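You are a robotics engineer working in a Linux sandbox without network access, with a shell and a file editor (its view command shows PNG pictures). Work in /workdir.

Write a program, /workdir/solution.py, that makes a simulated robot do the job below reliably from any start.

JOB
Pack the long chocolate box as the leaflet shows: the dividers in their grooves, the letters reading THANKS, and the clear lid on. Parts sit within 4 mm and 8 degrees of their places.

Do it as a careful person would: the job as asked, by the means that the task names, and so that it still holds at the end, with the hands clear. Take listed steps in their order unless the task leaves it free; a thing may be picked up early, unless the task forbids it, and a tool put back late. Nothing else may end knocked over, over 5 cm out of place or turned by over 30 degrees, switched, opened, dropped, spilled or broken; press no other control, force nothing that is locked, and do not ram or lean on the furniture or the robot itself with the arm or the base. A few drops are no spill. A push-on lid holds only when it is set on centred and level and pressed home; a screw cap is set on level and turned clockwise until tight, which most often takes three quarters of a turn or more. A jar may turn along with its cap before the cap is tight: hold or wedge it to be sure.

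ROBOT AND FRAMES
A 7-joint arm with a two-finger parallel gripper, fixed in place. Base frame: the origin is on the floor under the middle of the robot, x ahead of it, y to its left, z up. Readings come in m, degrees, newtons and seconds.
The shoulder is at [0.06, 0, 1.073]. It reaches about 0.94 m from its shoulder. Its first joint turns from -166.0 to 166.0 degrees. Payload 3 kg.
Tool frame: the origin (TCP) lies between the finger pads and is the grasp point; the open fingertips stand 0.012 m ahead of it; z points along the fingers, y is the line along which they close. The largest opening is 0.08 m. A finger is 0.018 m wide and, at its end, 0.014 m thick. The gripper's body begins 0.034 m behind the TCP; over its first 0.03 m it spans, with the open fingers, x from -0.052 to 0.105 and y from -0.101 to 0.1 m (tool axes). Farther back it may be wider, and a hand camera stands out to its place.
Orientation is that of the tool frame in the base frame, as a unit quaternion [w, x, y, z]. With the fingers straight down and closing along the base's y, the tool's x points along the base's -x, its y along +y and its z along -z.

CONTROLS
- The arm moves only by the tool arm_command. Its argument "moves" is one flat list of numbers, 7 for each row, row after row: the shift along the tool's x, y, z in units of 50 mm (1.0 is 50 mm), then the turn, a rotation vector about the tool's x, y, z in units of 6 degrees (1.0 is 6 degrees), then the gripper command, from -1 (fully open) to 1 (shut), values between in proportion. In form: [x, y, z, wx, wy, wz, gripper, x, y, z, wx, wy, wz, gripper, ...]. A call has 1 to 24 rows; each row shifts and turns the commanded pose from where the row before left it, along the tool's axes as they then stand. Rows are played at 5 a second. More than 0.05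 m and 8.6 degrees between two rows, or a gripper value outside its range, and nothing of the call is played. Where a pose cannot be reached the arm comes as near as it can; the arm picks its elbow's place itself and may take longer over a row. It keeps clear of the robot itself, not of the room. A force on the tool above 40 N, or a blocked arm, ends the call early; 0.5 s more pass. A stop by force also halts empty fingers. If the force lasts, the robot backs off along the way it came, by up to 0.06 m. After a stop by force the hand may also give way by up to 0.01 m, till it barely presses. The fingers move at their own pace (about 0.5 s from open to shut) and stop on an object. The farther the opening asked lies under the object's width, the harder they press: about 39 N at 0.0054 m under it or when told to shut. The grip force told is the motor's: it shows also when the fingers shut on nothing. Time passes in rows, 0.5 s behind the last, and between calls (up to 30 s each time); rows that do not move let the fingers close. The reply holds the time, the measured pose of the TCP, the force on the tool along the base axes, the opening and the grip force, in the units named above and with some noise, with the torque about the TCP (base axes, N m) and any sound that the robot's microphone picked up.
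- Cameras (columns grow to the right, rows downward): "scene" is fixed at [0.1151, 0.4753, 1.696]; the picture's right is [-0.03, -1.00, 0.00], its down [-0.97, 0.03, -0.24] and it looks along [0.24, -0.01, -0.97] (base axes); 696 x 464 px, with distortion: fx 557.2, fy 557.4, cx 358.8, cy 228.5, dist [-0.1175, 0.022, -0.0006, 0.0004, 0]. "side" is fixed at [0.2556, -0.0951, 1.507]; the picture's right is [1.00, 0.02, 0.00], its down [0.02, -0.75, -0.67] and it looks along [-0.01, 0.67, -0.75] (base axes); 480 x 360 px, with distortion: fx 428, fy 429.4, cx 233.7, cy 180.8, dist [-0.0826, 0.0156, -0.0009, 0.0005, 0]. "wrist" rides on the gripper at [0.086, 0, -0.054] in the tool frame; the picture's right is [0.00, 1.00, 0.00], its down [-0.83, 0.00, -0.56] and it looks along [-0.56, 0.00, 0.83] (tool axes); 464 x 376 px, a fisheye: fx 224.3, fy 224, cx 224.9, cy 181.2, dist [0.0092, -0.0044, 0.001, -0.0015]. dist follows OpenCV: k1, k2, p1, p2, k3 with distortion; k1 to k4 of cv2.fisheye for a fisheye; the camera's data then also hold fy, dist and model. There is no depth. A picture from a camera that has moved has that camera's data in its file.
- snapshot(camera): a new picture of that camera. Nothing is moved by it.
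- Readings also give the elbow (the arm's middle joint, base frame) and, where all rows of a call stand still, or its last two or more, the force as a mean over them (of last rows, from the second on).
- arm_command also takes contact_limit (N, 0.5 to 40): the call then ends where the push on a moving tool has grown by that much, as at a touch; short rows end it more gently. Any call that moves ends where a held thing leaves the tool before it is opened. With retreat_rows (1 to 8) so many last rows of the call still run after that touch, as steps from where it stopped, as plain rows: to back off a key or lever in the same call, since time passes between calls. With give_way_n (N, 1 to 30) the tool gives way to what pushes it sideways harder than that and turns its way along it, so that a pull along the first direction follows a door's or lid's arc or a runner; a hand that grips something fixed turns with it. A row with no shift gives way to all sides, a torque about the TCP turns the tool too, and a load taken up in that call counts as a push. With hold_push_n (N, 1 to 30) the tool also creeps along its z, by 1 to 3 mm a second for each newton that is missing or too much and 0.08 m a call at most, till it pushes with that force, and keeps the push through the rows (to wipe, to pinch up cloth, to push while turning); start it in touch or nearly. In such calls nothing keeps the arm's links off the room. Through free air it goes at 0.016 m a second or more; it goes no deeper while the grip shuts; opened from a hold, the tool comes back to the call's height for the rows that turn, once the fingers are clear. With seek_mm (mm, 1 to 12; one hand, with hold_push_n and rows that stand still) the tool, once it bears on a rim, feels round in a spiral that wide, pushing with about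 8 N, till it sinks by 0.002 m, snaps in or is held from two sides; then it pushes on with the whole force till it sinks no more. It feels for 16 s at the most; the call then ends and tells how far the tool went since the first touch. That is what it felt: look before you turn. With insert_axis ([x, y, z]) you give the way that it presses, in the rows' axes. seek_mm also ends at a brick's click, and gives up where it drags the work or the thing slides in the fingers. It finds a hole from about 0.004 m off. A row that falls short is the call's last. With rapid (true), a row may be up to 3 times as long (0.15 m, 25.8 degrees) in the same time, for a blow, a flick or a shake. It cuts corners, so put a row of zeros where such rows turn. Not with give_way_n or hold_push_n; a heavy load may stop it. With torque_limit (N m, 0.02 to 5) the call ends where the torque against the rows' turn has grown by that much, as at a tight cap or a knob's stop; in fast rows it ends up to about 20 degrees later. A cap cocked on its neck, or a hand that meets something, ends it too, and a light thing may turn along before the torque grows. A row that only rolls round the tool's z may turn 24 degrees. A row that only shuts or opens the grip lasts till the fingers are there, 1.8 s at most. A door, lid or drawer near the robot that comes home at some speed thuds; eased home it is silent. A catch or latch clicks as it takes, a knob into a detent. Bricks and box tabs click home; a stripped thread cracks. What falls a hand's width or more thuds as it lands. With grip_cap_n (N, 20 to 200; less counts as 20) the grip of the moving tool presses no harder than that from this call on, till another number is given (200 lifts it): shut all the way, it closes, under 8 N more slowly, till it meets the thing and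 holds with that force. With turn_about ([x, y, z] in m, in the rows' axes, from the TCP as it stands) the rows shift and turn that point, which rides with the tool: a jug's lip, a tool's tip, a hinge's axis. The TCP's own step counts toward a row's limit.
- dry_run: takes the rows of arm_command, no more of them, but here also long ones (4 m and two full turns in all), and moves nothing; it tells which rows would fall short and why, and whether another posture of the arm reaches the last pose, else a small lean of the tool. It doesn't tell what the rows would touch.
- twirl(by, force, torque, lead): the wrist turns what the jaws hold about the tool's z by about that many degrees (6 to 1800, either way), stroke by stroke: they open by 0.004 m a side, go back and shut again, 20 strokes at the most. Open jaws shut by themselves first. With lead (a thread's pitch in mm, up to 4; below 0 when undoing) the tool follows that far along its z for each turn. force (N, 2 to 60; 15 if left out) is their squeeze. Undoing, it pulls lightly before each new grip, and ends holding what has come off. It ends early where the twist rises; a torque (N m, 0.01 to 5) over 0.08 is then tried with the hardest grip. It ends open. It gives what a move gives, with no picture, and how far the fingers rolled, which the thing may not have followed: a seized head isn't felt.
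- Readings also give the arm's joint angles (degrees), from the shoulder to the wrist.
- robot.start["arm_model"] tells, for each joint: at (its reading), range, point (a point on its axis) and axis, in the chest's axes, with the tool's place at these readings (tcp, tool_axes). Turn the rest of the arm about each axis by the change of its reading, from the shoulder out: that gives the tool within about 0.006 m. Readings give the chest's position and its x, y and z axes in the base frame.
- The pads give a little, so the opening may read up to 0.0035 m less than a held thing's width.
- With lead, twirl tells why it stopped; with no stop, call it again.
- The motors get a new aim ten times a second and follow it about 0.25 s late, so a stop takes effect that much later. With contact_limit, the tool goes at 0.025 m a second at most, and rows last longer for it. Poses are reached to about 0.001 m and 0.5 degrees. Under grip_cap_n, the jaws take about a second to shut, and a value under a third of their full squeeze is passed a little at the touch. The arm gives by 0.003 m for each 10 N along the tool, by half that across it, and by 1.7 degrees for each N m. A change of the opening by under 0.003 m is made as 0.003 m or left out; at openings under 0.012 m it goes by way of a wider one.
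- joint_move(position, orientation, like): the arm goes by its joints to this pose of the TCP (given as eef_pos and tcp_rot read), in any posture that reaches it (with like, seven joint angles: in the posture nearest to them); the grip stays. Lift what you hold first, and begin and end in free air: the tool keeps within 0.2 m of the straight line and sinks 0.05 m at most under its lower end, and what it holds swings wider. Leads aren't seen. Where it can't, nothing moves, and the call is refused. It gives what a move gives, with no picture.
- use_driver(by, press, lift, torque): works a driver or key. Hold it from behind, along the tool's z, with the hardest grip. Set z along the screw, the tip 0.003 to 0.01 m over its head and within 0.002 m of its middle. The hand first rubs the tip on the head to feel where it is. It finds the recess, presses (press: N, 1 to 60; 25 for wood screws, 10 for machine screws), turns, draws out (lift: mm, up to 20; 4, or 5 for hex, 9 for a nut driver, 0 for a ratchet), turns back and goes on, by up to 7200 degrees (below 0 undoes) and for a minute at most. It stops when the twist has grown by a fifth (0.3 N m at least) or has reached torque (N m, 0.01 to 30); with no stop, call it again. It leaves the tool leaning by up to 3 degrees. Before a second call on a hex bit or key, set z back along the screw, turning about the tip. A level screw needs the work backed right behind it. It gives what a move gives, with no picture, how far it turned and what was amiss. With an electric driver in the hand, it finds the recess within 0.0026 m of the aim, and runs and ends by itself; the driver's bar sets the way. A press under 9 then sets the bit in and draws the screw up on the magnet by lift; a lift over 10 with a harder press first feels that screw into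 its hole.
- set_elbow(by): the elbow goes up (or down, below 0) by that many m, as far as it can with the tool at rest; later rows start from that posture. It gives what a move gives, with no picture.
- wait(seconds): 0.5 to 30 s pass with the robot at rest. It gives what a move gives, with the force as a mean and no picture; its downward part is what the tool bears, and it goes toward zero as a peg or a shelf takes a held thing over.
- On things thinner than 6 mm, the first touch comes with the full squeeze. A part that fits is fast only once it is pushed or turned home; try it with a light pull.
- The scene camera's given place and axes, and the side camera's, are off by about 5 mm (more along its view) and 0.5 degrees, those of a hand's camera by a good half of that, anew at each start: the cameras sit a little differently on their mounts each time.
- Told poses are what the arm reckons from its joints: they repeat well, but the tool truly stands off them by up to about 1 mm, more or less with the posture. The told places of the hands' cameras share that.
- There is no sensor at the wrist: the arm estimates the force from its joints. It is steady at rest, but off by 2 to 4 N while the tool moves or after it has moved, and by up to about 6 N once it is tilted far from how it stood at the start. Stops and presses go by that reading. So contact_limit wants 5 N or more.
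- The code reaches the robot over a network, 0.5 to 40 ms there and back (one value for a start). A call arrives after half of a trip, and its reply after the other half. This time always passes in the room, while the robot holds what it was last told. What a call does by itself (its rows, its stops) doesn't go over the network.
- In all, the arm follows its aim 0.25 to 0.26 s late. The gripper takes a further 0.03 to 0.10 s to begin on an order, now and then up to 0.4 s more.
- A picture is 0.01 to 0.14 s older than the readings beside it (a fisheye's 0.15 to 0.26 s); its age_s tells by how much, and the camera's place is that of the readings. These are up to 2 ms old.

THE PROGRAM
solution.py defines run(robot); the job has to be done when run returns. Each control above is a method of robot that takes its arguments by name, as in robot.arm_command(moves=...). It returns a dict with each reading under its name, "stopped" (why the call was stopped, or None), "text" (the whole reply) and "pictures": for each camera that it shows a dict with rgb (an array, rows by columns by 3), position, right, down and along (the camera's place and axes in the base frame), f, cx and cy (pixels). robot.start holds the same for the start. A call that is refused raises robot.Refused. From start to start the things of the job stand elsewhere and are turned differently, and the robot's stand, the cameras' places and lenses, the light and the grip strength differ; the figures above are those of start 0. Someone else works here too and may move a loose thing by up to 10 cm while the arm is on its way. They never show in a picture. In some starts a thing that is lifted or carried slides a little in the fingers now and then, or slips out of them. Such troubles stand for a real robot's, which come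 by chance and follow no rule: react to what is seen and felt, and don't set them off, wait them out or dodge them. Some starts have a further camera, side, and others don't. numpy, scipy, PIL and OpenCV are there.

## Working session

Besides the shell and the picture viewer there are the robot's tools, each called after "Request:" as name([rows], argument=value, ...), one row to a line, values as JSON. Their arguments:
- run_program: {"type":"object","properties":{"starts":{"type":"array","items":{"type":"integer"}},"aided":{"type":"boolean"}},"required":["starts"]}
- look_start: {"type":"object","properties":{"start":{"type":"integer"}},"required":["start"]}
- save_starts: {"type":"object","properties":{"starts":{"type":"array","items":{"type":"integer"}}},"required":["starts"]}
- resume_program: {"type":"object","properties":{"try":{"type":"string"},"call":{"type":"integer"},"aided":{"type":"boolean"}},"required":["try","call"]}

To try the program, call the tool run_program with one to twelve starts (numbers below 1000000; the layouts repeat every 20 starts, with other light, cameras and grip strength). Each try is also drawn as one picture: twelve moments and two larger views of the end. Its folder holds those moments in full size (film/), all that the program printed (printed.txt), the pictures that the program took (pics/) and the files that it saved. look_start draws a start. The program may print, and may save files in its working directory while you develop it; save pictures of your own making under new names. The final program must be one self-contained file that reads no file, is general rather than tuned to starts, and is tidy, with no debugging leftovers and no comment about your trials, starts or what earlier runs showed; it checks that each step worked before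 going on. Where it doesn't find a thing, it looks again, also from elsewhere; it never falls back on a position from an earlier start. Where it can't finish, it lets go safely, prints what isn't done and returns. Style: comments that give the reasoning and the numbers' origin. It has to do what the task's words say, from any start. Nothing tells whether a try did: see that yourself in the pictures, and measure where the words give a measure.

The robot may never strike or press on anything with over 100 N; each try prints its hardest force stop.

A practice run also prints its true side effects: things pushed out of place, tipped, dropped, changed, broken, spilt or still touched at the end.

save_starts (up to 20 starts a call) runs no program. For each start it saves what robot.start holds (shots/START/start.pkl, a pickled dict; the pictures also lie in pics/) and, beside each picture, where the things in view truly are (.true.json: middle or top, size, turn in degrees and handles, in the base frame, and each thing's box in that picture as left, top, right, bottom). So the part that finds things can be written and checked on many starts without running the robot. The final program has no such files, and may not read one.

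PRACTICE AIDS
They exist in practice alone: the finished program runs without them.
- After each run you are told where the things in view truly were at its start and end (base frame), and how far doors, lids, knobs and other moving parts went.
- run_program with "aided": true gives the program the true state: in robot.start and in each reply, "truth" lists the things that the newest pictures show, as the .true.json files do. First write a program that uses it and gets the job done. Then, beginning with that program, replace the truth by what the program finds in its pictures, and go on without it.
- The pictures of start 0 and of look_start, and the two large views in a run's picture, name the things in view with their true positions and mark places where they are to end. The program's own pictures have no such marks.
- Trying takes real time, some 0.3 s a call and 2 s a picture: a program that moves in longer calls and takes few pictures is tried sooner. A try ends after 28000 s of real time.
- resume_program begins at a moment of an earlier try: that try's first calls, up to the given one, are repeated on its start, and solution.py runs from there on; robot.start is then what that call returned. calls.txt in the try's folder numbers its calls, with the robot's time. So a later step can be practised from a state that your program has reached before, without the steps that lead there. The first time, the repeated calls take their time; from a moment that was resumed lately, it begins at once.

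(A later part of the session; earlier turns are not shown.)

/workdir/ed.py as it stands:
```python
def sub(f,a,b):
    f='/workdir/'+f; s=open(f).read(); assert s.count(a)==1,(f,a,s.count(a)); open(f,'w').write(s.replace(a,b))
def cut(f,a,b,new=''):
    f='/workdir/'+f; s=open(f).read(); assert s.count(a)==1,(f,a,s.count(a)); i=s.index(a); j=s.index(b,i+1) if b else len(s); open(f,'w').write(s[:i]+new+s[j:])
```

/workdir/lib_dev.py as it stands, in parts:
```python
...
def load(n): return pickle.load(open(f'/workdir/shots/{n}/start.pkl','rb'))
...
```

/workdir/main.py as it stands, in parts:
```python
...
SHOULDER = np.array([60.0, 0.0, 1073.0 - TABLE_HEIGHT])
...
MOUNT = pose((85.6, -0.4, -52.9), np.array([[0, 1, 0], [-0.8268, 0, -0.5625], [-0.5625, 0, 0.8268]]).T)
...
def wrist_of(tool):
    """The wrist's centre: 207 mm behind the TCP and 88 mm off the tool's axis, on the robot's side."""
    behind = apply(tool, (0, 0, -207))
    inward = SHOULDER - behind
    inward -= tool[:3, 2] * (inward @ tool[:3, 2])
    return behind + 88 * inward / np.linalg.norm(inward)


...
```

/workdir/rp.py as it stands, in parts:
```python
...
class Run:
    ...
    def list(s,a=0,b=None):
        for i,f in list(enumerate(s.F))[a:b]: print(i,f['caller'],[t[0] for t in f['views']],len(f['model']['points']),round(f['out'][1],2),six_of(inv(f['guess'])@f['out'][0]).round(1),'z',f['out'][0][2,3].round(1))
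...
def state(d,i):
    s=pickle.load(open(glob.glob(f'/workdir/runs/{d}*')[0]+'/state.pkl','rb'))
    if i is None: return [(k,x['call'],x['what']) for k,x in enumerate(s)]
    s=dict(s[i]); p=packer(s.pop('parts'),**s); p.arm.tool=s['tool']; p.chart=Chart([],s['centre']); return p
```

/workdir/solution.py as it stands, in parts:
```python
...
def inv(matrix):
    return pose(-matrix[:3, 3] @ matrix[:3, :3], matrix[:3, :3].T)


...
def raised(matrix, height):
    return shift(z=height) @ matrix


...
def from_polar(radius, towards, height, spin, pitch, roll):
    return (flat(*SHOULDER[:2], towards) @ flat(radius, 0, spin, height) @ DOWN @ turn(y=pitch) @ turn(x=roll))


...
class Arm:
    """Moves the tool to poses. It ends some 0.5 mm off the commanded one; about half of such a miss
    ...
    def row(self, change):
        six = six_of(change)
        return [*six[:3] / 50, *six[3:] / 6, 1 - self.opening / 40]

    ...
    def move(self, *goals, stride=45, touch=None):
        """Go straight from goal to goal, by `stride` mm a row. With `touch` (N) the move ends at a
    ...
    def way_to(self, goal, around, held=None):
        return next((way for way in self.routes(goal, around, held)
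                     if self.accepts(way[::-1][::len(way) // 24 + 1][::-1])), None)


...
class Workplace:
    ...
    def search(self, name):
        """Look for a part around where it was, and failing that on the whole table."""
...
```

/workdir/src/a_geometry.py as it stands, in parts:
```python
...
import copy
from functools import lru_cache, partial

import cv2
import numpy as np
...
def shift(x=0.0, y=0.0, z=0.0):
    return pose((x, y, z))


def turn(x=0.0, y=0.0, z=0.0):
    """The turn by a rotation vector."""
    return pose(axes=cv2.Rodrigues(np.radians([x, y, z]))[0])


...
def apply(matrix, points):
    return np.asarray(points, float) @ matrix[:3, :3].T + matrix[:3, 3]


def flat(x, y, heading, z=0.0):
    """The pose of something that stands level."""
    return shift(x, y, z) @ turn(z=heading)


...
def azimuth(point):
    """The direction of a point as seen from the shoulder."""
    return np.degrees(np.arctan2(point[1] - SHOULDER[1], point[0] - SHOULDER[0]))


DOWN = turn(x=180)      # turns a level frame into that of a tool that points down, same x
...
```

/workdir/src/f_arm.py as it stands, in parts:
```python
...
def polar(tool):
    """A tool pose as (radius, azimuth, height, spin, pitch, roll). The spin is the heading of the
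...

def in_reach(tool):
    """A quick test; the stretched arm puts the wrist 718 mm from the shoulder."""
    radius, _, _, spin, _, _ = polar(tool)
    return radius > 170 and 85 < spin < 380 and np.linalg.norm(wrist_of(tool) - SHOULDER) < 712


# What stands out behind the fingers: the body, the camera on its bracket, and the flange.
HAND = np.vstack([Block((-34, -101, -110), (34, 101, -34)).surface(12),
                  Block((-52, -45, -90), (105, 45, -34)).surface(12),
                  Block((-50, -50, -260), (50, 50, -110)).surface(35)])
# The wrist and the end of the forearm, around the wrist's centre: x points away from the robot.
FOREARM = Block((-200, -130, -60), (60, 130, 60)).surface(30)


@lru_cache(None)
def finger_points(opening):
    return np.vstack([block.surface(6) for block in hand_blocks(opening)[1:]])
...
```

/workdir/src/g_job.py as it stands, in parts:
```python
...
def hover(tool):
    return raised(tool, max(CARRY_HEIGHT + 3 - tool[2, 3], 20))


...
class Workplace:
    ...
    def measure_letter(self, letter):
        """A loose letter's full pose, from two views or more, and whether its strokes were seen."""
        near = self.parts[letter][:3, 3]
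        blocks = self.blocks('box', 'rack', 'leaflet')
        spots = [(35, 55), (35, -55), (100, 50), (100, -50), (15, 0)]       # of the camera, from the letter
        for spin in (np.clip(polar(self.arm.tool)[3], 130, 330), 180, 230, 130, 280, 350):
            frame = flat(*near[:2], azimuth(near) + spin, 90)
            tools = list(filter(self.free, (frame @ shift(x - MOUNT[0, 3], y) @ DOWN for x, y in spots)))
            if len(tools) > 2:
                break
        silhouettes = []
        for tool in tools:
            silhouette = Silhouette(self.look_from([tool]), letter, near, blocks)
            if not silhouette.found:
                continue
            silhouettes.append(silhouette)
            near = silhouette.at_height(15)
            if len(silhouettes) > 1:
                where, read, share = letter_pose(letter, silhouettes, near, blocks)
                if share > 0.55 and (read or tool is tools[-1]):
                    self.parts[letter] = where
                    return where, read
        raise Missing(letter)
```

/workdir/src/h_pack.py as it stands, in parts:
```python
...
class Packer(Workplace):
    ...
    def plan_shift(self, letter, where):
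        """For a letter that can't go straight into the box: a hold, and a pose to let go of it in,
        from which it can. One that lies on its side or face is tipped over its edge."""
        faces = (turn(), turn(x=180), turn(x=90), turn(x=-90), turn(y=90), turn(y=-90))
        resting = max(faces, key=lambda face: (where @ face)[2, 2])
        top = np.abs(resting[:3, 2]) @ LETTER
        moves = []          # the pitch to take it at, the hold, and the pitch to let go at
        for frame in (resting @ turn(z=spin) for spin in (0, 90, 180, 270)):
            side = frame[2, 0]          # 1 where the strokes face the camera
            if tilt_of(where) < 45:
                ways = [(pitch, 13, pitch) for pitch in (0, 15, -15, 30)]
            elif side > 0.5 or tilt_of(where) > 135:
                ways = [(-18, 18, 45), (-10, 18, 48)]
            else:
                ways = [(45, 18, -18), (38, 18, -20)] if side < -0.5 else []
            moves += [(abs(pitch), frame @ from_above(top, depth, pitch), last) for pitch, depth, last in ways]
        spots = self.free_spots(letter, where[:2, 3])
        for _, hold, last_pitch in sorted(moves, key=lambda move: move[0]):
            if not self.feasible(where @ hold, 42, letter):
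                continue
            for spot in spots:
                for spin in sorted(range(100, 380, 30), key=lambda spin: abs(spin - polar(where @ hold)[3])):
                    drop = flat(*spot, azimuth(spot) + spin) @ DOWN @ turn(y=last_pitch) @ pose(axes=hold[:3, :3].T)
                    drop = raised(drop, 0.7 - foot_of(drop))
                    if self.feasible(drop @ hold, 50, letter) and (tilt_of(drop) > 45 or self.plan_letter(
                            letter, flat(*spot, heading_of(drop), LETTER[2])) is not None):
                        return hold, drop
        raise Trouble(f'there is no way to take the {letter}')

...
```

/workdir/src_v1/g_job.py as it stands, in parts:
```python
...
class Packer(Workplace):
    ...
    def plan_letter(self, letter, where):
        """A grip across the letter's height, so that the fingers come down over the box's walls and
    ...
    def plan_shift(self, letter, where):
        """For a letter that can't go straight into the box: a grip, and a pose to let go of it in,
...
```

View /workdir/runs/014_start3/film.png

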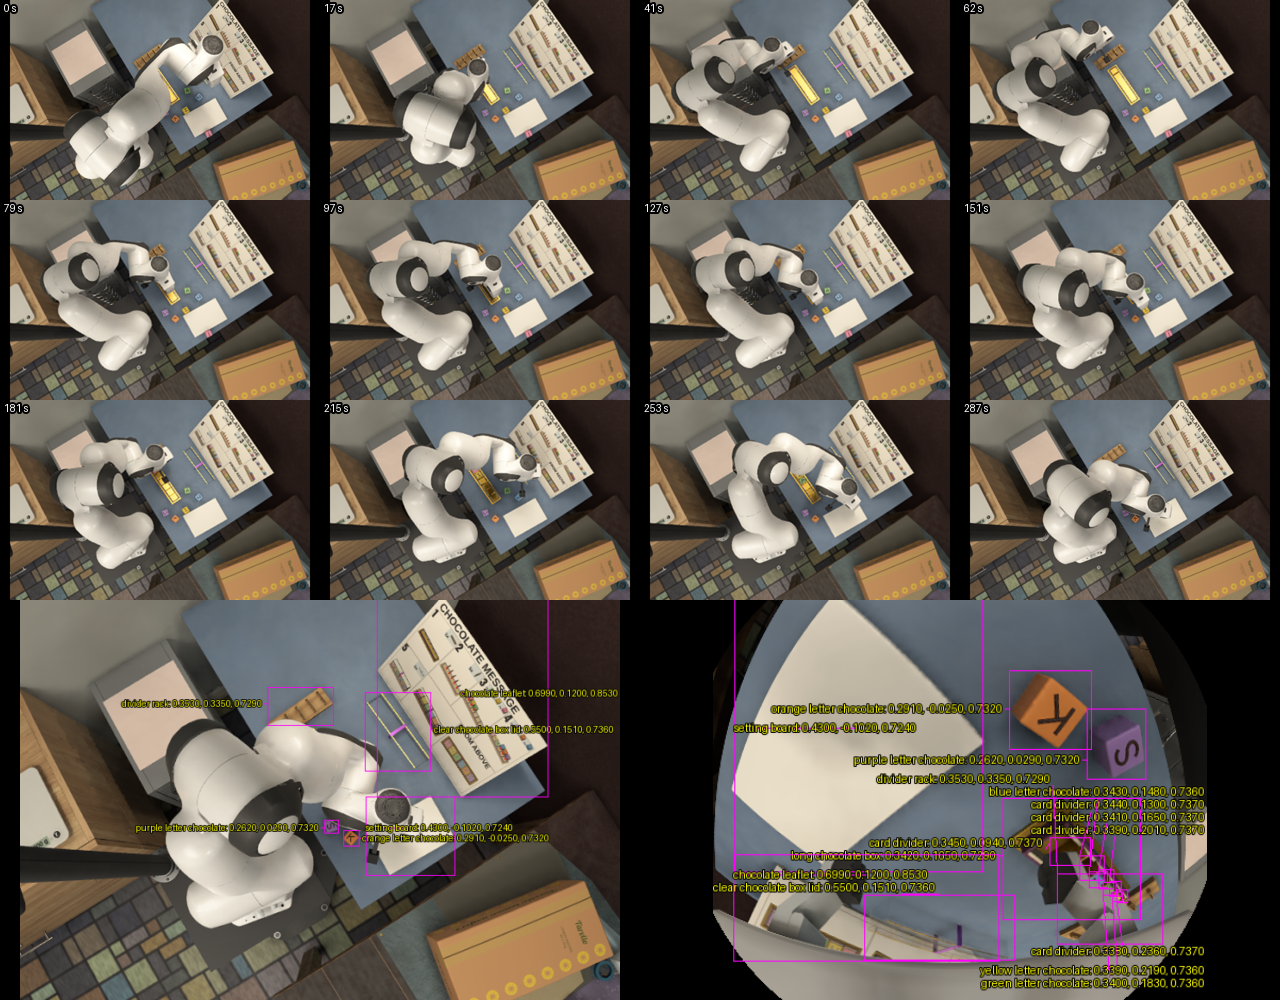

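```bash
cd /workdir && cat build.py && cat > dev/reach.py <<'E'
import pickle, re
def run(robot):
    arm=Arm(robot)
    arm.move(raised(arm.tool,max(310-arm.tool[2,3],0)))
    out=[]
    class Free:
        def clear(s,*a): return True
    for spin in (180,150,120,90,210,240,270,300,330,360):
        arm.move(*arm.way_to(from_polar(330,0,120,spin,0,0),Free()))
        for pitch in (0,15,30,45,-10,-20):
            rs=list(range(320,139,-10))
            for z in (75,25):
                goals=[from_polar(330,0,z,spin,pitch,0)]+[from_polar(r,0,z,spin,pitch,0) for r in rs]
                rows=[arm.row(inv(a)@b) for a,b in zip([arm.tool,*goals],goals)]
                t=robot.dry_run(moves=[float(x) for row in rows for x in row])
                t=t.get('would fall short') or ''
                m=re.search(r'\(row (\d+): ([^;(]*)',str(t))
                out.append((spin,pitch,z,([330]+rs)[int(m.group(1))-1] if m else 0,m.group(2) if m else ''))
        out.append(robot.wait(seconds=0.5)['joint angles'])
    pickle.dump(out,open('reach.pkl','wb'))
E
python build.py reach && tail -5 solution.py
```

```text
import glob,sys
src=''.join(open(f).read() for f in sorted(glob.glob('/workdir/src/[a-y]_*.py')))
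open('/workdir/main.py','w').write(src.rstrip()+'\n')
extra=''.join('\n\n'+open(f'/workdir/dev/{n}.py').read() for n in sys.argv[1:])
if len(sys.argv)>1 or 'def run(' in src: open('/workdir/solution.py','w').write(src.rstrip()+'\n'+extra)
                t=t.get('would fall short') or ''
                m=re.search(r'\(row (\d+): ([^;(]*)',str(t))
                out.append((spin,pitch,z,([330]+rs)[int(m.group(1))-1] if m else 0,m.group(2) if m else ''))
        out.append(robot.wait(seconds=0.5)['joint angles'])
    pickle.dump(out,open('reach.pkl','wb'))
```

Request:
run_program(starts=[3])

```text
start 3: the program ran to its end; ended at 30 s after 151 calls; force stops 0; side effects: none; picture: runs/015_start3/film.png
truly, at the start (base frame, m): long chocolate box middle [0.333, 0.165, 0.729], turned -87.0 degrees; card divider middle [0.279, 0.33, 0.743], turned -86.0 degrees; card divider middle [0.315, 0.332, 0.743], turned -86.0 degrees; card divider middle [0.351, 0.335, 0.743], turned -86.0 degrees; card divider middle [0.387, 0.337, 0.743], turned -86.0 degrees; card divider middle [0.423, 0.339, 0.743], turned -86.0 degrees; pink letter chocolate middle [0.396, -0.18, 0.736], turned 174.0 degrees; yellow letter chocolate middle [0.36, -0.017, 0.736], turned -90.0 degrees; green letter chocolate middle [0.424, 0.069, 0.732], turned -21.0 degrees; blue letter chocolate middle [0.456, 0.006, 0.732], turned -167.0 degrees; orange letter chocolate middle [0.291, -0.025, 0.732], turned -74.0 degrees; purple letter chocolate middle [0.262, 0.029, 0.732], turned 77.0 degrees; clear chocolate box lid middle [0.55, 0.151, 0.736], turned -87.0 degrees; chocolate leaflet middle [0.699, 0.12, 0.853], turned -90.0 degrees; setting board middle [0.43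, -0.102, 0.724], turned -93.0 degrees; divider rack middle [0.351, 0.335, 0.729], turned -86.0 degrees
truly, at the end (base frame, m): long chocolate box middle [0.333, 0.165, 0.729], turned -87.0 degrees; card divider middle [0.279, 0.33, 0.743], turned -86.0 degrees; card divider middle [0.315, 0.332, 0.743], turned -86.0 degrees; card divider middle [0.351, 0.335, 0.743], turned -86.0 degrees; card divider middle [0.387, 0.337, 0.743], turned -86.0 degrees; card divider middle [0.423, 0.339, 0.743], turned -86.0 degrees; pink letter chocolate middle [0.396, -0.18, 0.736], turned 174.0 degrees; yellow letter chocolate middle [0.36, -0.017, 0.736], turned -90.0 degrees; green letter chocolate middle [0.424, 0.069, 0.732], turned -21.0 degrees; blue letter chocolate middle [0.456, 0.006, 0.732], turned -167.0 degrees; orange letter chocolate middle [0.291, -0.025, 0.732], turned -74.0 degrees; purple letter chocolate middle [0.262, 0.029, 0.732], turned 77.0 degrees; clear chocolate box lid middle [0.55, 0.151, 0.736], turned -87.0 degrees; setting board middle [0.43, -0.102, 0.724], turned -93.0 degrees; chocolate leaflet middle [0.699, 0.12, 0.853], turned -90.0 degrees; divider rack middle [0.351, 0.335, 0.729], turned -86.0 degrees
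```

```bash
cd /workdir && python - <<'E'
from rp import *
o=pickle.load(open('runs/015_start3/reach.pkl','rb'))
line=''
for x in o:
    if isinstance(x,tuple):
        t=from_polar(x[3],0,x[2],x[0],x[1],0)
        line+=f" p{x[1]}z{x[2]}:{x[3]}{'B' if 'body' in x[4] else x[4][6:7]}({np.linalg.norm(wrist_of(t)-SHOULDER):.0f})"; s=x[0]
    else: print(s,line,x); line=''
E
```

```text
180  p0z75:2304(159) p0z25:2004(165) p15z75:1904(168) p15z25:180B(182) p30z75:0(61) p30z25:150B(206) p45z75:0(109) p45z25:0(146) p-10z75:210B(125) p-10z25:210B(165) p-20z75:250B(149) p-20z25:210B(173) [7.0, -4.3, -7.6, 168.6, -2.1, 15.7, 1.5]
150  p0z75:2304(159) p0z25:2004(165) p15z75:1904(163) p15z25:170B(170) p30z75:1404(168) p30z25:150B(199) p45z75:0(109) p45z25:140B(245) p-10z75:200B(119) p-10z25:190B(154) p-20z75:240B(143) p-20z25:190B(158) [4.1, -4.3, -4.5, 168.6, -1.5, 15.7, 31.1]
120  p0z75:2304(159) p0z25:180B(152) p15z75:2104(167) p15z25:170B(161) p30z75:1704(171) p30z25:150B(180) p45z75:150B(204) p45z25:150B(227) p-10z75:190B(117) p-10z25:190B(155) p-20z75:200B(123) p-20z25:200B(161) [1.2, -4.3, -1.3, 168.5, -0.9, 15.8, 60.5]
90  p0z75:2304(159) p0z25:2004(165) p15z75:2304(165) p15z25:190B(163) p30z75:2204(176) p30z25:190B(180) p45z75:190B(186) p45z25:190B(213) p-10z75:2304(161) p-10z25:190B(160) p-20z75:2204(161) p-20z25:190B(167) [-1.3, -4.1, 1.5, 168.7, 1.2, 15.2, 89.0]
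210  p0z75:2304(159) p0z25:180B(152) p15z75:1904(163) p15z25:170B(170) p30z75:1404(168) p30z25:140B(191) p45z75:0(109) p45z25:140B(245) p-10z75:180B(107) p-10z25:180B(150) p-20z75:2004(118) p-20z25:180B(155) [8.4, -4.6, -9.1, 168.4, -2.8, 16.4, -28.1]
240  p0z75:2304(159) p0z25:180B(152) p15z75:2104(167) p15z25:170B(161) p30z75:1704(171) p30z25:160B(187) p45z75:150B(204) p45z25:150B(227) p-10z75:2004(125) p-10z25:190B(155) p-20z75:190B(116) p-20z25:200B(161) [11.4, -4.4, -12.2, 168.6, -2.2, 15.8, -58.7]
270  p0z75:2304(159) p0z25:2004(165) p15z75:2304(165) p15z25:200B(170) p30z75:2104(167) p30z25:190B(180) p45z75:190B(186) p45z25:190B(213) p-10z75:2404(170) p-10z25:200B(167) p-20z75:2304(170) p-20z25:190B(167) [13.8, -4.4, -15.0, 168.7, -3.8, 15.5, -87.5]
300  p0z75:2304(159) p0z25:180B(152) p15z75:200B(123) p15z25:190B(155) p30z75:200B(125) p30z25:210B(169) p45z75:2304(159) p45z25:220B(188) p-10z75:2204(166) p-10z25:170B(154) p-20z75:2004(170) p-20z25:160B(163) [16.1, -4.5, -17.8, 168.5, -5.7, 15.8, -116.0]
330  p0z75:2304(159) p0z25:150B(136) p15z75:300B(194) p15z25:160B(146) p30z75:2304(137) p30z25:3306(240) p45z75:2604(156) p45z25:3304(241) p-10z75:2104(166) p-10z25:140B(139) p-20z75:1704(160) p-20z25:1504(168) [18.9, -4.6, -20.8, 168.6, -6.6, 15.7, -145.5]
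360  p0z75:2704(195) p0z25:150B(136) p15z75:3104(199) p15z25:3106(228) p30z75:3304(207) p30z25:3304(244) p45z75:3304(229) p45z25:3304(272) p-10z75:2304(189) p-10z25:140B(141) p-20z75:1904(186) p-20z25:1704(189) [21.8, -4.7, -23.8, 168.6, -7.3, 15.6, -174.6]
```

```bash
cd /workdir && cat ed.py && python - <<'E'
from ed import *
cut('src/f_arm.py','def in_reach(tool):','# What stands out behind','''def in_reach(tool):
    """A quick test, with the links of the arm's model: 327 and 393 mm. Folded, they put the wrist
    205 mm from the shoulder; the hand tips outward by 33 degrees past the forearm at the most."""
    radius, towards, _, spin, _, _ = polar(tool)
    wrist = wrist_of(tool) - SHOULDER
    span = np.linalg.norm(wrist)
    if not (205 < span < 712 and 85 < spin < 380):
        return False
    forearm = 12 + np.degrees(np.arccos((393 ** 2 + span ** 2 - 327 ** 2) / (2 * 393 * span)) - np.arcsin(wrist[2] / span))
    dip = np.degrees(np.arccos(tool[:3, 2] @ flat(0, 0, towards)[:3, 0]))
    # The hand has to stay 100 mm from the middle of the robot's base.
    return dip > forearm - 28 and (
        radius > 300 or np.linalg.norm(apply(tool, HAND)[:, :2] - SHOULDER[:2], axis=1).min() > 100)


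''')
cut('src/g_job.py','        for spin in (np.clip(polar(self.arm.tool)[3], 130, 330), 180','        silhouettes = []','''        spins = np.clip(polar(self.arm.tool)[3], 130, 330), 180, 230, 130, 280, 350
        for pitch, spin in product((0, 15, 30, -15), spins):
            frame, lean = flat(*near[:2], azimuth(near) + spin, 90), DOWN @ turn(y=pitch)
            tools = list(filter(self.free, (frame @ shift(x - apply(lean, MOUNT[:3, 3])[0], y) @ lean for x, y in spots)))
            if len(tools) > 2:
                break
''')
sub('src/a_geometry.py','from functools import lru_cache, partial\n','from functools import lru_cache, partial\nfrom itertools import product\n')
E
python build.py log && python - <<'E'
from rp import *
print(state('014_start3',None)[-2:])
p=state('014_start3',-1)
for l,(x,y,h) in dict(K=(291,-25,-74),S=(262,29,77)).items():
  for hh in (0,30,60,90,120,150):
    w=flat(x,y,h+hh,12)
    hold=p.plan_letter(l,w)
    if hold is not None: print(l,hh,polar(w@hold).round()); continue
    try:
        hold,drop=p.plan_shift(l,w); print(l,hh,'shift',polar(w@hold).round(),polar(drop@hold).round())
    except Trouble as t: print(l,hh,t)
E
```

```text
def sub(f,a,b):
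    f='/workdir/'+f; s=open(f).read(); assert s.count(a)==1,(f,a,s.count(a)); open(f,'w').write(s.replace(a,b))
def cut(f,a,b,new=''):
    f='/workdir/'+f; s=open(f).read(); assert s.count(a)==1,(f,a,s.count(a)); i=s.index(a); j=s.index(b,i+1) if b else len(s); open(f,'w').write(s[:i]+new+s[j:])
[(9, 196, ('place_letter', 'N')), (10, 228, ('place_letter', 'K'))]
K 0 shift [232.  -6.  26. 112.  30.  -0.] [397.  20.  27. 100.  30.  -0.]
K 30 [232.  -6.  27. 322. -20.  -0.]
K 60 [232.  -6.  27. 352. -20.  -0.]
K 90 shift [232.  -6.  26. 112.  30.  -0.] [397.  20.  27. 100.  30.  -0.]
K 120 shift [232.  -6.  26. 142.  30.  -0.] [397.  20.  27. 100.  30.  -0.]
K 150 shift [232.  -6.  25. 172.  15.  -0.] [397.  20.  26. 190.  15.  -0.]
S 0 there is no way to take the S
S 30 there is no way to take the S
S 60 there is no way to take the S
S 90 there is no way to take the S
S 120 there is no way to take the S
S 150 there is no way to take the S
```

```bash
cd /workdir && python - <<'E'
from rp import *
p=state('014_start3',-1)
p.parts.pop('K')
for r in (204,190,180):
  l='S'
  for hh in (0,15,30,45,60,75):
    w=flat(60+r,29,hh,12)
    hold=p.plan_letter(l,w)
    if hold is not None: print(l,hh,polar(w@hold).round()); continue
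    try:
        hold,drop=p.plan_shift(l,w); print(l,hh,'shift',polar(w@hold).round(),polar(drop@hold).round())
    except Trouble as t: print(l,hh,t)
for s in (135,150,180,225):
  for pitch in (15,30,40):
    t=from_polar(204,0,26,s,pitch,0); print(s,pitch,in_reach(t),in_reach(hover(t)),np.linalg.norm(wrist_of(hover(t))-SHOULDER).round())
E
```

```text
S 0 shift [206.   8.  26. 172.  30.  -0.] [397.  20.  27. 160.  30.  -0.]
S 15 shift [206.   8.  26. 187.  30.  -0.] [397.  20.  27. 190.  30.  -0.]
S 30 shift [206.   8.  26. 202.  30.  -0.] [397.  20.  27. 190.  30.  -0.]
S 45 shift [206.   8.  26. 127.  30.  -0.] [397.  20.  27. 130.  30.  -0.]
S 60 shift [206.   8.  26. 142.  30.  -0.] [397.  20.  27. 130.  30.  -0.]
S 75 shift [206.   8.  26. 157.  30.  -0.] [397.  20.  27. 160.  30.  -0.]
S 0 shift [192.   9.  26. 171.  30.  -0.] [397.  20.  27. 160.  30.  -0.]
S 15 shift [192.   9.  26. 186.  30.  -0.] [397.  20.  27. 190.  30.  -0.]
S 30 shift [192.   9.  26. 201.  30.  -0.] [397.  20.  27. 190.  30.  -0.]
S 45 shift [192.   9.  26. 216.  30.  -0.] [397.  20.  27. 220.  30.  -0.]
S 60 shift [192.   9.  26. 141.  30.  -0.] [397.  20.  27. 130.  30.  -0.]
S 75 shift [192.   9.  26. 156.  30.  -0.] [397.  20.  27. 160.  30.  -0.]
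S 0 shift [182.   9.  26. 171.  30.  -0.] [397.  20.  27. 160.  30.  -0.]
S 15 shift [182.   9.  26. 186.  30.  -0.] [397.  20.  27. 190.  30.  -0.]
S 30 there is no way to take the S
S 45 there is no way to take the S
S 60 there is no way to take the S
S 75 there is no way to take the S
135 15 False False 170.0
135 30 True True 216.0
135 40 True True 251.0
150 15 False False 176.0
150 30 True True 228.0
150 40 True True 265.0
180 15 False False 181.0
180 30 True True 238.0
180 40 True True 277.0
225 15 False False 170.0
225 30 True True 216.0
225 40 True True 251.0
```

```bash
cd /workdir && python - <<'E'
from ed import *
sub('src/h_pack.py','for pitch in (0, 15, -15, 30)]','for pitch in (0, 15, -15, 30, 40)]')
E
python build.py log
```

```text
(no output)
```

Request:
run_program(starts=[100,101,102,103,105,109,110,111])

```text
start 100: the program ran to its end; ended at 114 s after 85 calls; force stops 0; side effects: ch divider2 is still touched; picture: runs/016_start100/film.png
truly, at the start (base frame, m): long chocolate box middle [0.326, 0.519, 0.729], turned -64.0 degrees; card divider middle [0.198, 0.667, 0.743], turned -55.0 degrees; card divider middle [0.228, 0.687, 0.743], turned -55.0 degrees; card divider middle [0.257, 0.708, 0.743], turned -55.0 degrees; card divider middle [0.287, 0.728, 0.743], turned -55.0 degrees; card divider middle [0.316, 0.749, 0.743], turned -55.0 degrees; pink letter chocolate middle [0.316, 0.373, 0.732], turned 110.0 degrees; yellow letter chocolate middle [0.376, 0.279, 0.732], turned 66.0 degrees; green letter chocolate middle [0.336, 0.316, 0.732], turned 141.0 degrees; blue letter chocolate middle [0.167, 0.514, 0.732], turned 32.0 degrees; orange letter chocolate middle [0.463, 0.32, 0.74], turned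 57.0 degrees; purple letter chocolate middle [0.57, 0.499, 0.732], turned -90.0 degrees; clear chocolate box lid middle [0.433, 0.598, 0.736], turned -39.0 degrees; divider rack middle [0.257, 0.708, 0.729], turned -55.0 degrees
truly, at the end (base frame, m): long chocolate box middle [0.328, 0.523, 0.729], turned -66.0 degrees; card divider middle [0.298, 0.588, 0.737], turned 25.0 degrees; card divider middle [0.312, 0.555, 0.786], turned -155.0 degrees; card divider middle [0.257, 0.708, 0.743], turned -55.0 degrees; card divider middle [0.287, 0.729, 0.743], turned -55.0 degrees; card divider middle [0.316, 0.749, 0.743], turned -55.0 degrees; pink letter chocolate middle [0.316, 0.373, 0.732], turned 110.0 degrees; yellow letter chocolate middle [0.376, 0.279, 0.732], turned 66.0 degrees; green letter chocolate middle [0.336, 0.316, 0.732], turned 141.0 degrees; blue letter chocolate middle [0.167, 0.514, 0.732], turned 32.0 degrees; orange letter chocolate middle [0.463, 0.32, 0.74], turned 57.0 degrees; purple letter chocolate middle [0.57, 0.499, 0.732], turned -90.0 degrees; clear chocolate box lid middle [0.433, 0.598, 0.736], turned -39.0 degrees; divider rack middle [0.257, 0.708, 0.729], turned -55.0 degrees; chocolate leaflet middle [0.528, 0.737, 0.853], turned -46.0 degrees; setting board middle [0.502, 0.368, 0.724], turned -45.0 degrees
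place_divider 1 : the divider did not go in
place_divider 1 : the divider did not go in
place_divider 1 : the divider did not go in
place_divider 1 : the divider did not go in
place_divider 1 : the divider did not go in
FAILED gave up

start 101: the program ran to its end; ended at 442 s after 356 calls; force stops 0; side effects: none; picture: runs/016_start101/film.png
truly, at the start (base frame, m): long chocolate box middle [0.374, 0.546, 0.729], turned -46.0 degrees; card divider middle [0.146, 0.606, 0.743], turned -25.0 degrees; card divider middle [0.161, 0.639, 0.743], turned -25.0 degrees; card divider middle [0.177, 0.671, 0.743], turned -25.0 degrees; card divider middle [0.192, 0.704, 0.743], turned -25.0 degrees; card divider middle [0.207, 0.736, 0.743], turned -25.0 degrees; pink letter chocolate middle [0.549, 0.302, 0.737], turned 141.0 degrees; yellow letter chocolate middle [0.44, 0.615, 0.732], turned -50.0 degrees; green letter chocolate middle [0.331, 0.331, 0.732], turned -80.0 degrees; blue letter chocolate middle [0.26, 0.374, 0.732], turned 18.0 degrees; orange letter chocolate middle [0.482, 0.429, 0.74], turned 62.0 degrees; purple letter chocolate middle [0.531, 0.534, 0.732], turned -119.0 degrees; clear chocolate box lid middle [0.272, 0.478, 0.736], turned 134.0 degrees; divider rack middle [0.177, 0.671, 0.729], turned -25.0 degrees
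truly, at the end (base frame, m): long chocolate box middle [0.386, 0.553, 0.729], turned -45.0 degrees; card divider middle [0.335, 0.603, 0.737], turned -135.0 degrees; card divider middle [0.36, 0.578, 0.737], turned -135.0 degrees; card divider middle [0.385, 0.552, 0.737], turned -135.0 degrees; card divider middle [0.411, 0.527, 0.737], turned -135.0 degrees; card divider middle [0.436, 0.503, 0.737], turned -135.0 degrees; pink letter chocolate middle [0.322, 0.616, 0.736], turned -45.0 degrees; yellow letter chocolate middle [0.348, 0.59, 0.736], turned -45.0 degrees; green letter chocolate middle [0.373, 0.564, 0.736], turned -44.0 degrees; blue letter chocolate middle [0.398, 0.54, 0.736], turned -44.0 degrees; orange letter chocolate middle [0.423, 0.515, 0.736], turned -46.0 degrees; purple letter chocolate middle [0.449, 0.49, 0.736], turned -45.0 degrees; clear chocolate box lid middle [0.385, 0.553, 0.74], turned 135.0 degrees; setting board middle [0.501, 0.367, 0.724], turned -48.0 degrees; divider rack middle [0.176, 0.67, 0.729], turned -25.0 degrees; chocolate leaflet middle [0.541, 0.719, 0.853], turned -46.0 degrees
truly, parts that move: top small-parts cabinet drawer slides from 0 (shut) to 315 (open) mm: 0 at the start, 0 to 0 on the way, 0 at the end
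place_divider 2 : the divider did not go in
place_letter N : the arm stopped: stopped in row 7: the held thing left the tool; the commanded pose is now the measured one
LOST N [324. 502.  63.]

start 102: the program ran to its end; ended at 52 s after 51 calls; force stops 0; side effects: none; picture: runs/016_start102/film.png
truly, at the start (base frame, m): long chocolate box middle [0.061, 0.703, 0.729], turned 57.0 degrees; card divider middle [0.105, 0.545, 0.743], turned -32.0 degrees; card divider middle [0.124, 0.576, 0.743], turned -32.0 degrees; card divider middle [0.144, 0.606, 0.743], turned -32.0 degrees; card divider middle [0.163, 0.637, 0.743], turned -32.0 degrees; card divider middle [0.182, 0.667, 0.743], turned -32.0 degrees; pink letter chocolate middle [0.232, 0.572, 0.732], turned 83.0 degrees; yellow letter chocolate middle [0.45, 0.281, 0.738], turned 99.0 degrees; green letter chocolate middle [0.312, 0.5, 0.732], turned 11.0 degrees; blue letter chocolate middle [0.268, 0.378, 0.732], turned -72.0 degrees; orange letter chocolate middle [0.231, 0.429, 0.732], turned 36.0 degrees; purple letter chocolate middle [0.547, 0.508, 0.732], turned -171.0 degrees; clear chocolate box lid middle [0.363, 0.622, 0.736], turned -42.0 degrees; setting board middle [0.431, 0.368, 0.724], turned -45.0 degrees; chocolate leaflet middle [0.434, 0.758, 0.853], turned -46.0 degrees; divider rack middle [0.144, 0.606, 0.729], turned -32.0 degrees
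truly, at the end (base frame, m): long chocolate box middle [0.061, 0.703, 0.729], turned 57.0 degrees; card divider middle [0.105, 0.545, 0.743], turned -32.0 degrees; card divider middle [0.124, 0.576, 0.743], turned -32.0 degrees; card divider middle [0.144, 0.606, 0.743], turned -32.0 degrees; card divider middle [0.163, 0.637, 0.743], turned -32.0 degrees; card divider middle [0.182, 0.667, 0.743], turned -32.0 degrees; pink letter chocolate middle [0.232, 0.572, 0.732], turned 83.0 degrees; yellow letter chocolate middle [0.45, 0.281, 0.738], turned 99.0 degrees; green letter chocolate middle [0.312, 0.5, 0.732], turned 11.0 degrees; blue letter chocolate middle [0.268, 0.378, 0.732], turned -72.0 degrees; orange letter chocolate middle [0.231, 0.429, 0.732], turned 36.0 degrees; purple letter chocolate middle [0.547, 0.508, 0.732], turned -171.0 degrees; clear chocolate box lid middle [0.363, 0.622, 0.736], turned -42.0 degrees; setting board middle [0.431, 0.368, 0.724], turned -45.0 degrees; chocolate leaflet middle [0.434, 0.758, 0.853], turned -46.0 degrees; divider rack middle [0.144, 0.606, 0.729], turned -32.0 degrees
survey : there is no free way
survey : there is no free way
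survey : there is no free way
survey : there is no free way
survey : there is no free way
FAILED gave up

start 103: the program ran to its end; ended at 491 s after 395 calls; force stops 0; side effects: none; picture: runs/016_start103/film.png
truly, at the start (base frame, m): long chocolate box middle [0.333, 0.165, 0.729], turned -87.0 degrees; card divider middle [0.28, 0.33, 0.743], turned -86.0 degrees; card divider middle [0.315, 0.332, 0.743], turned -86.0 degrees; card divider middle [0.351, 0.335, 0.743], turned -86.0 degrees; card divider middle [0.387, 0.337, 0.743], turned -86.0 degrees; card divider middle [0.423, 0.339, 0.743], turned -86.0 degrees; pink letter chocolate middle [0.396, -0.18, 0.736], turned 174.0 degrees; yellow letter chocolate middle [0.36, -0.017, 0.736], turned -90.0 degrees; green letter chocolate middle [0.424, 0.069, 0.732], turned -21.0 degrees; blue letter chocolate middle [0.456, 0.006, 0.732], turned -167.0 degrees; orange letter chocolate middle [0.291, -0.025, 0.732], turned -74.0 degrees; purple letter chocolate middle [0.262, 0.029, 0.732], turned 77.0 degrees; clear chocolate box lid middle [0.55, 0.151, 0.736], turned -87.0 degrees; setting board middle [0.429, -0.102, 0.724], turned -93.0 degrees; sealed wafer carton middle [0.5, -0.467, 0.791], turned -105.0 degrees
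truly, at the end (base frame, m): long chocolate box middle [0.347, 0.167, 0.729], turned -87.0 degrees; card divider middle [0.343, 0.238, 0.737], turned -176.0 degrees; card divider middle [0.345, 0.202, 0.737], turned -177.0 degrees; card divider middle [0.347, 0.167, 0.737], turned -177.0 degrees; card divider middle [0.349, 0.131, 0.737], turned -177.0 degrees; card divider middle [0.352, 0.096, 0.737], turned -177.0 degrees; pink letter chocolate middle [0.342, 0.255, 0.736], turned -86.0 degrees; yellow letter chocolate middle [0.343, 0.219, 0.736], turned -87.0 degrees; green letter chocolate middle [0.345, 0.184, 0.736], turned -86.0 degrees; blue letter chocolate middle [0.348, 0.149, 0.736], turned -87.0 degrees; orange letter chocolate middle [0.35, 0.114, 0.736], turned -87.0 degrees; purple letter chocolate middle [0.353, 0.077, 0.736], turned 94.0 degrees; clear chocolate box lid middle [0.347, 0.167, 0.74], turned -86.0 degrees; divider rack middle [0.349, 0.335, 0.729], turned -87.0 degrees; chocolate leaflet middle [0.699, 0.12, 0.853], turned -90.0 degrees; setting board middle [0.429, -0.102, 0.724], turned -93.0 degrees
truly, parts that move: top small-parts cabinet drawer slides from 0 (shut) to 315 (open) mm: 0 at the start, 0 to 0 on the way, 0 at the end
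place_divider 1 : the divider did not go in
place_divider 3 : the divider did not go in
place_letter S : the fingers did not get the S
place_letter S : the S did not go in

start 105: the program ran to its end; ended at 106 s after 85 calls; force stops 0; side effects: ch divider2 is still touched; picture: runs/016_start105/film.png
truly, at the start (base frame, m): long chocolate box middle [0.394, -0.182, 0.729], turned -65.0 degrees; card divider middle [0.523, -0.041, 0.743], turned -149.0 degrees; card divider middle [0.541, -0.072, 0.743], turned -149.0 degrees; card divider middle [0.56, -0.102, 0.743], turned -149.0 degrees; card divider middle [0.579, -0.133, 0.743], turned -149.0 degrees; card divider middle [0.598, -0.164, 0.743], turned -149.0 degrees; pink letter chocolate middle [0.151, -0.29, 0.732], turned -153.0 degrees; yellow letter chocolate middle [0.177, -0.229, 0.732], turned -4.0 degrees; green letter chocolate middle [0.271, -0.244, 0.732], turned 60.0 degrees; blue letter chocolate middle [0.381, -0.494, 0.732], turned -7.0 degrees; orange letter chocolate middle [0.217, -0.464, 0.736], turned -140.0 degrees; purple letter chocolate middle [0.395, -0.327, 0.732], turned 138.0 degrees; clear chocolate box lid middle [0.505, -0.32, 0.736], turned -131.0 degrees; divider rack middle [0.56, -0.102, 0.729], turned -149.0 degrees; setting board middle [0.257, -0.391, 0.724], turned -134.0 degrees; chocolate leaflet middle [0.618, -0.443, 0.853], turned -135.0 degrees
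truly, at the end (base frame, m): long chocolate box middle [0.4, -0.181, 0.729], turned -67.0 degrees; card divider middle [0.372, -0.115, 0.737], turned -157.0 degrees; card divider middle [0.384, -0.149, 0.786], turned -157.0 degrees; card divider middle [0.561, -0.103, 0.743], turned -148.0 degrees; card divider middle [0.579, -0.133, 0.743], turned -148.0 degrees; card divider middle [0.598, -0.164, 0.743], turned -148.0 degrees; pink letter chocolate middle [0.151, -0.29, 0.732], turned -153.0 degrees; yellow letter chocolate middle [0.177, -0.229, 0.732], turned -4.0 degrees; green letter chocolate middle [0.271, -0.244, 0.732], turned 60.0 degrees; blue letter chocolate middle [0.381, -0.494, 0.732], turned -7.0 degrees; orange letter chocolate middle [0.217, -0.464, 0.736], turned -140.0 degrees; purple letter chocolate middle [0.395, -0.327, 0.732], turned 138.0 degrees; clear chocolate box lid middle [0.505, -0.32, 0.736], turned -131.0 degrees; divider rack middle [0.561, -0.103, 0.729], turned -149.0 degrees; setting board middle [0.257, -0.391, 0.724], turned -134.0 degrees; chocolate leaflet middle [0.618, -0.443, 0.853], turned -135.0 degrees
place_divider 1 : the divider did not go in
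place_divider 1 : the divider did not go in
place_divider 1 : the divider did not go in
place_divider 1 : the divider did not go in
place_divider 1 : the divider did not go in
FAILED gave up

start 109: the program ran to its end; ended at 142 s after 122 calls; force stops 0; side effects: ch divider3 is still touched; picture: runs/016_start109/film.png
truly, at the start (base frame, m): long chocolate box middle [0.254, 0.562, 0.729], turned -51.0 degrees; card divider middle [0.021, 0.622, 0.743], turned -61.0 degrees; card divider middle [0.052, 0.639, 0.743], turned -61.0 degrees; card divider middle [0.084, 0.656, 0.743], turned -61.0 degrees; card divider middle [0.115, 0.674, 0.743], turned -61.0 degrees; card divider middle [0.147, 0.691, 0.743], turned -61.0 degrees; pink letter chocolate middle [0.631, 0.562, 0.732], turned 58.0 degrees; yellow letter chocolate middle [0.15, 0.459, 0.732], turned -134.0 degrees; green letter chocolate middle [0.484, 0.472, 0.74], turned 132.0 degrees; blue letter chocolate middle [0.277, 0.319, 0.732], turned 69.0 degrees; orange letter chocolate middle [0.231, 0.389, 0.732], turned 27.0 degrees; purple letter chocolate middle [0.441, 0.443, 0.74], turned 95.0 degrees; clear chocolate box lid middle [0.315, 0.629, 0.736], turned -40.0 degrees; divider rack middle [0.084, 0.656, 0.729], turned -61.0 degrees
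truly, at the end (base frame, m): long chocolate box middle [0.263, 0.568, 0.729], turned -51.0 degrees; card divider middle [0.218, 0.623, 0.737], turned -140.0 degrees; card divider middle [0.241, 0.596, 0.737], turned -140.0 degrees; card divider middle [0.263, 0.568, 0.778], turned -141.0 degrees; card divider middle [0.113, 0.672, 0.743], turned -62.0 degrees; card divider middle [0.145, 0.69, 0.743], turned -62.0 degrees; pink letter chocolate middle [0.631, 0.562, 0.732], turned 58.0 degrees; yellow letter chocolate middle [0.15, 0.459, 0.732], turned -134.0 degrees; green letter chocolate middle [0.484, 0.472, 0.74], turned 132.0 degrees; blue letter chocolate middle [0.277, 0.319, 0.732], turned 69.0 degrees; orange letter chocolate middle [0.231, 0.389, 0.732], turned 27.0 degrees; purple letter chocolate middle [0.441, 0.443, 0.74], turned 95.0 degrees; clear chocolate box lid middle [0.315, 0.629, 0.736], turned -40.0 degrees; divider rack middle [0.082, 0.655, 0.729], turned -62.0 degrees; chocolate leaflet middle [0.406, 0.767, 0.853], turned -49.0 degrees; setting board middle [0.452, 0.378, 0.724], turned -52.0 degrees
truly, parts that move: top small-parts cabinet drawer slides from 0 (shut) to 315 (open) mm: 0 at the start, 0 to 0 on the way, 0 at the end
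place_divider 2 : the divider did not go in
place_divider 2 : the divider did not go in
place_divider 2 : the divider did not go in
place_divider 2 : the divider did not go in
place_divider 2 : the divider did not go in
FAILED gave up

start 110: the program ran to its end; ended at 388 s after 315 calls; force stops 0; side effects: none; picture: runs/016_start110/film.png
truly, at the start (base frame, m): long chocolate box middle [0.343, 0.461, 0.729], turned 138.0 degrees; card divider middle [0.195, 0.625, 0.743], turned -51.0 degrees; card divider middle [0.223, 0.647, 0.743], turned -51.0 degrees; card divider middle [0.251, 0.67, 0.743], turned -51.0 degrees; card divider middle [0.279, 0.693, 0.743], turned -51.0 degrees; card divider middle [0.306, 0.715, 0.743], turned -51.0 degrees; pink letter chocolate middle [0.616, 0.371, 0.74], turned 111.0 degrees; yellow letter chocolate middle [0.359, 0.315, 0.732], turned -71.0 degrees; green letter chocolate middle [0.541, 0.43, 0.74], turned 53.0 degrees; blue letter chocolate middle [0.45, 0.24, 0.732], turned -27.0 degrees; orange letter chocolate middle [0.513, 0.36, 0.74], turned 16.0 degrees; purple letter chocolate middle [0.294, 0.361, 0.732], turned -76.0 degrees; clear chocolate box lid middle [0.432, 0.567, 0.736], turned -37.0 degrees; setting board middle [0.546, 0.349, 0.724], turned -42.0 degrees
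truly, at the end (base frame, m): long chocolate box middle [0.353, 0.467, 0.729], turned 138.0 degrees; card divider middle [0.3, 0.515, 0.737], turned -132.0 degrees; card divider middle [0.326, 0.491, 0.737], turned -132.0 degrees; card divider middle [0.353, 0.467, 0.737], turned -132.0 degrees; card divider middle [0.379, 0.443, 0.737], turned -132.0 degrees; card divider middle [0.406, 0.419, 0.737], turned -132.0 degrees; pink letter chocolate middle [0.287, 0.528, 0.736], turned -42.0 degrees; yellow letter chocolate middle [0.314, 0.502, 0.736], turned -41.0 degrees; green letter chocolate middle [0.339, 0.478, 0.736], turned -42.0 degrees; blue letter chocolate middle [0.367, 0.454, 0.736], turned -42.0 degrees; orange letter chocolate middle [0.393, 0.431, 0.736], turned -42.0 degrees; purple letter chocolate middle [0.418, 0.407, 0.736], turned -43.0 degrees; clear chocolate box lid middle [0.352, 0.467, 0.74], turned -42.0 degrees; setting board middle [0.546, 0.349, 0.724], turned -42.0 degrees; divider rack middle [0.249, 0.668, 0.729], turned -51.0 degrees; chocolate leaflet middle [0.592, 0.671, 0.853], turned -46.0 degrees

start 111: the program ran to its end; ended at 460 s after 366 calls; force stops 0; side effects: none; picture: runs/016_start111/film.png
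truly, at the start (base frame, m): long chocolate box middle [0.29, 0.528, 0.729], turned -44.0 degrees; card divider middle [0.059, 0.622, 0.743], turned -43.0 degrees; card divider middle [0.084, 0.649, 0.743], turned -43.0 degrees; card divider middle [0.108, 0.675, 0.743], turned -43.0 degrees; card divider middle [0.133, 0.701, 0.743], turned -43.0 degrees; card divider middle [0.157, 0.728, 0.743], turned -43.0 degrees; pink letter chocolate middle [0.5, 0.456, 0.74], turned -106.0 degrees; yellow letter chocolate middle [0.331, 0.333, 0.736], turned 139.0 degrees; green letter chocolate middle [0.276, 0.37, 0.732], turned -172.0 degrees; blue letter chocolate middle [0.13, 0.488, 0.732], turned 33.0 degrees; orange letter chocolate middle [0.519, 0.385, 0.74], turned 117.0 degrees; purple letter chocolate middle [0.182, 0.413, 0.732], turned 10.0 degrees; clear chocolate box lid middle [0.325, 0.624, 0.736], turned -42.0 degrees; setting board middle [0.449, 0.373, 0.724], turned -51.0 degrees; sealed wafer carton middle [0.754, 0.165, 0.791], turned -59.0 degrees
truly, at the end (base frame, m): long chocolate box middle [0.298, 0.535, 0.729], turned -43.0 degrees; card divider middle [0.245, 0.583, 0.737], turned -133.0 degrees; card divider middle [0.271, 0.559, 0.737], turned -133.0 degrees; card divider middle [0.298, 0.535, 0.737], turned -133.0 degrees; card divider middle [0.323, 0.511, 0.737], turned -133.0 degrees; card divider middle [0.35, 0.487, 0.737], turned -133.0 degrees; pink letter chocolate middle [0.232, 0.596, 0.736], turned -43.0 degrees; yellow letter chocolate middle [0.258, 0.571, 0.736], turned 139.0 degrees; green letter chocolate middle [0.285, 0.548, 0.736], turned -43.0 degrees; blue letter chocolate middle [0.31, 0.524, 0.736],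 turned -44.0 degrees; orange letter chocolate middle [0.337, 0.5, 0.736], turned -43.0 degrees; purple letter chocolate middle [0.362, 0.477, 0.736], turned -43.0 degrees; clear chocolate box lid middle [0.297, 0.536, 0.74], turned -43.0 degrees; setting board middle [0.449, 0.373, 0.724], turned -51.0 degrees; divider rack middle [0.108, 0.674, 0.729], turned -43.0 degrees; chocolate leaflet middle [0.401, 0.782, 0.853], turned -44.0 degrees
truly, parts that move: top small-parts cabinet drawer slides from 0 (shut) to 315 (open) mm: 0 at the start, 0 to 0 on the way, 0 at the end
place_divider 2 : the divider did not go in
place_letter T : the fingers met something on the way to the T
place_lid : the lid did not go in
```

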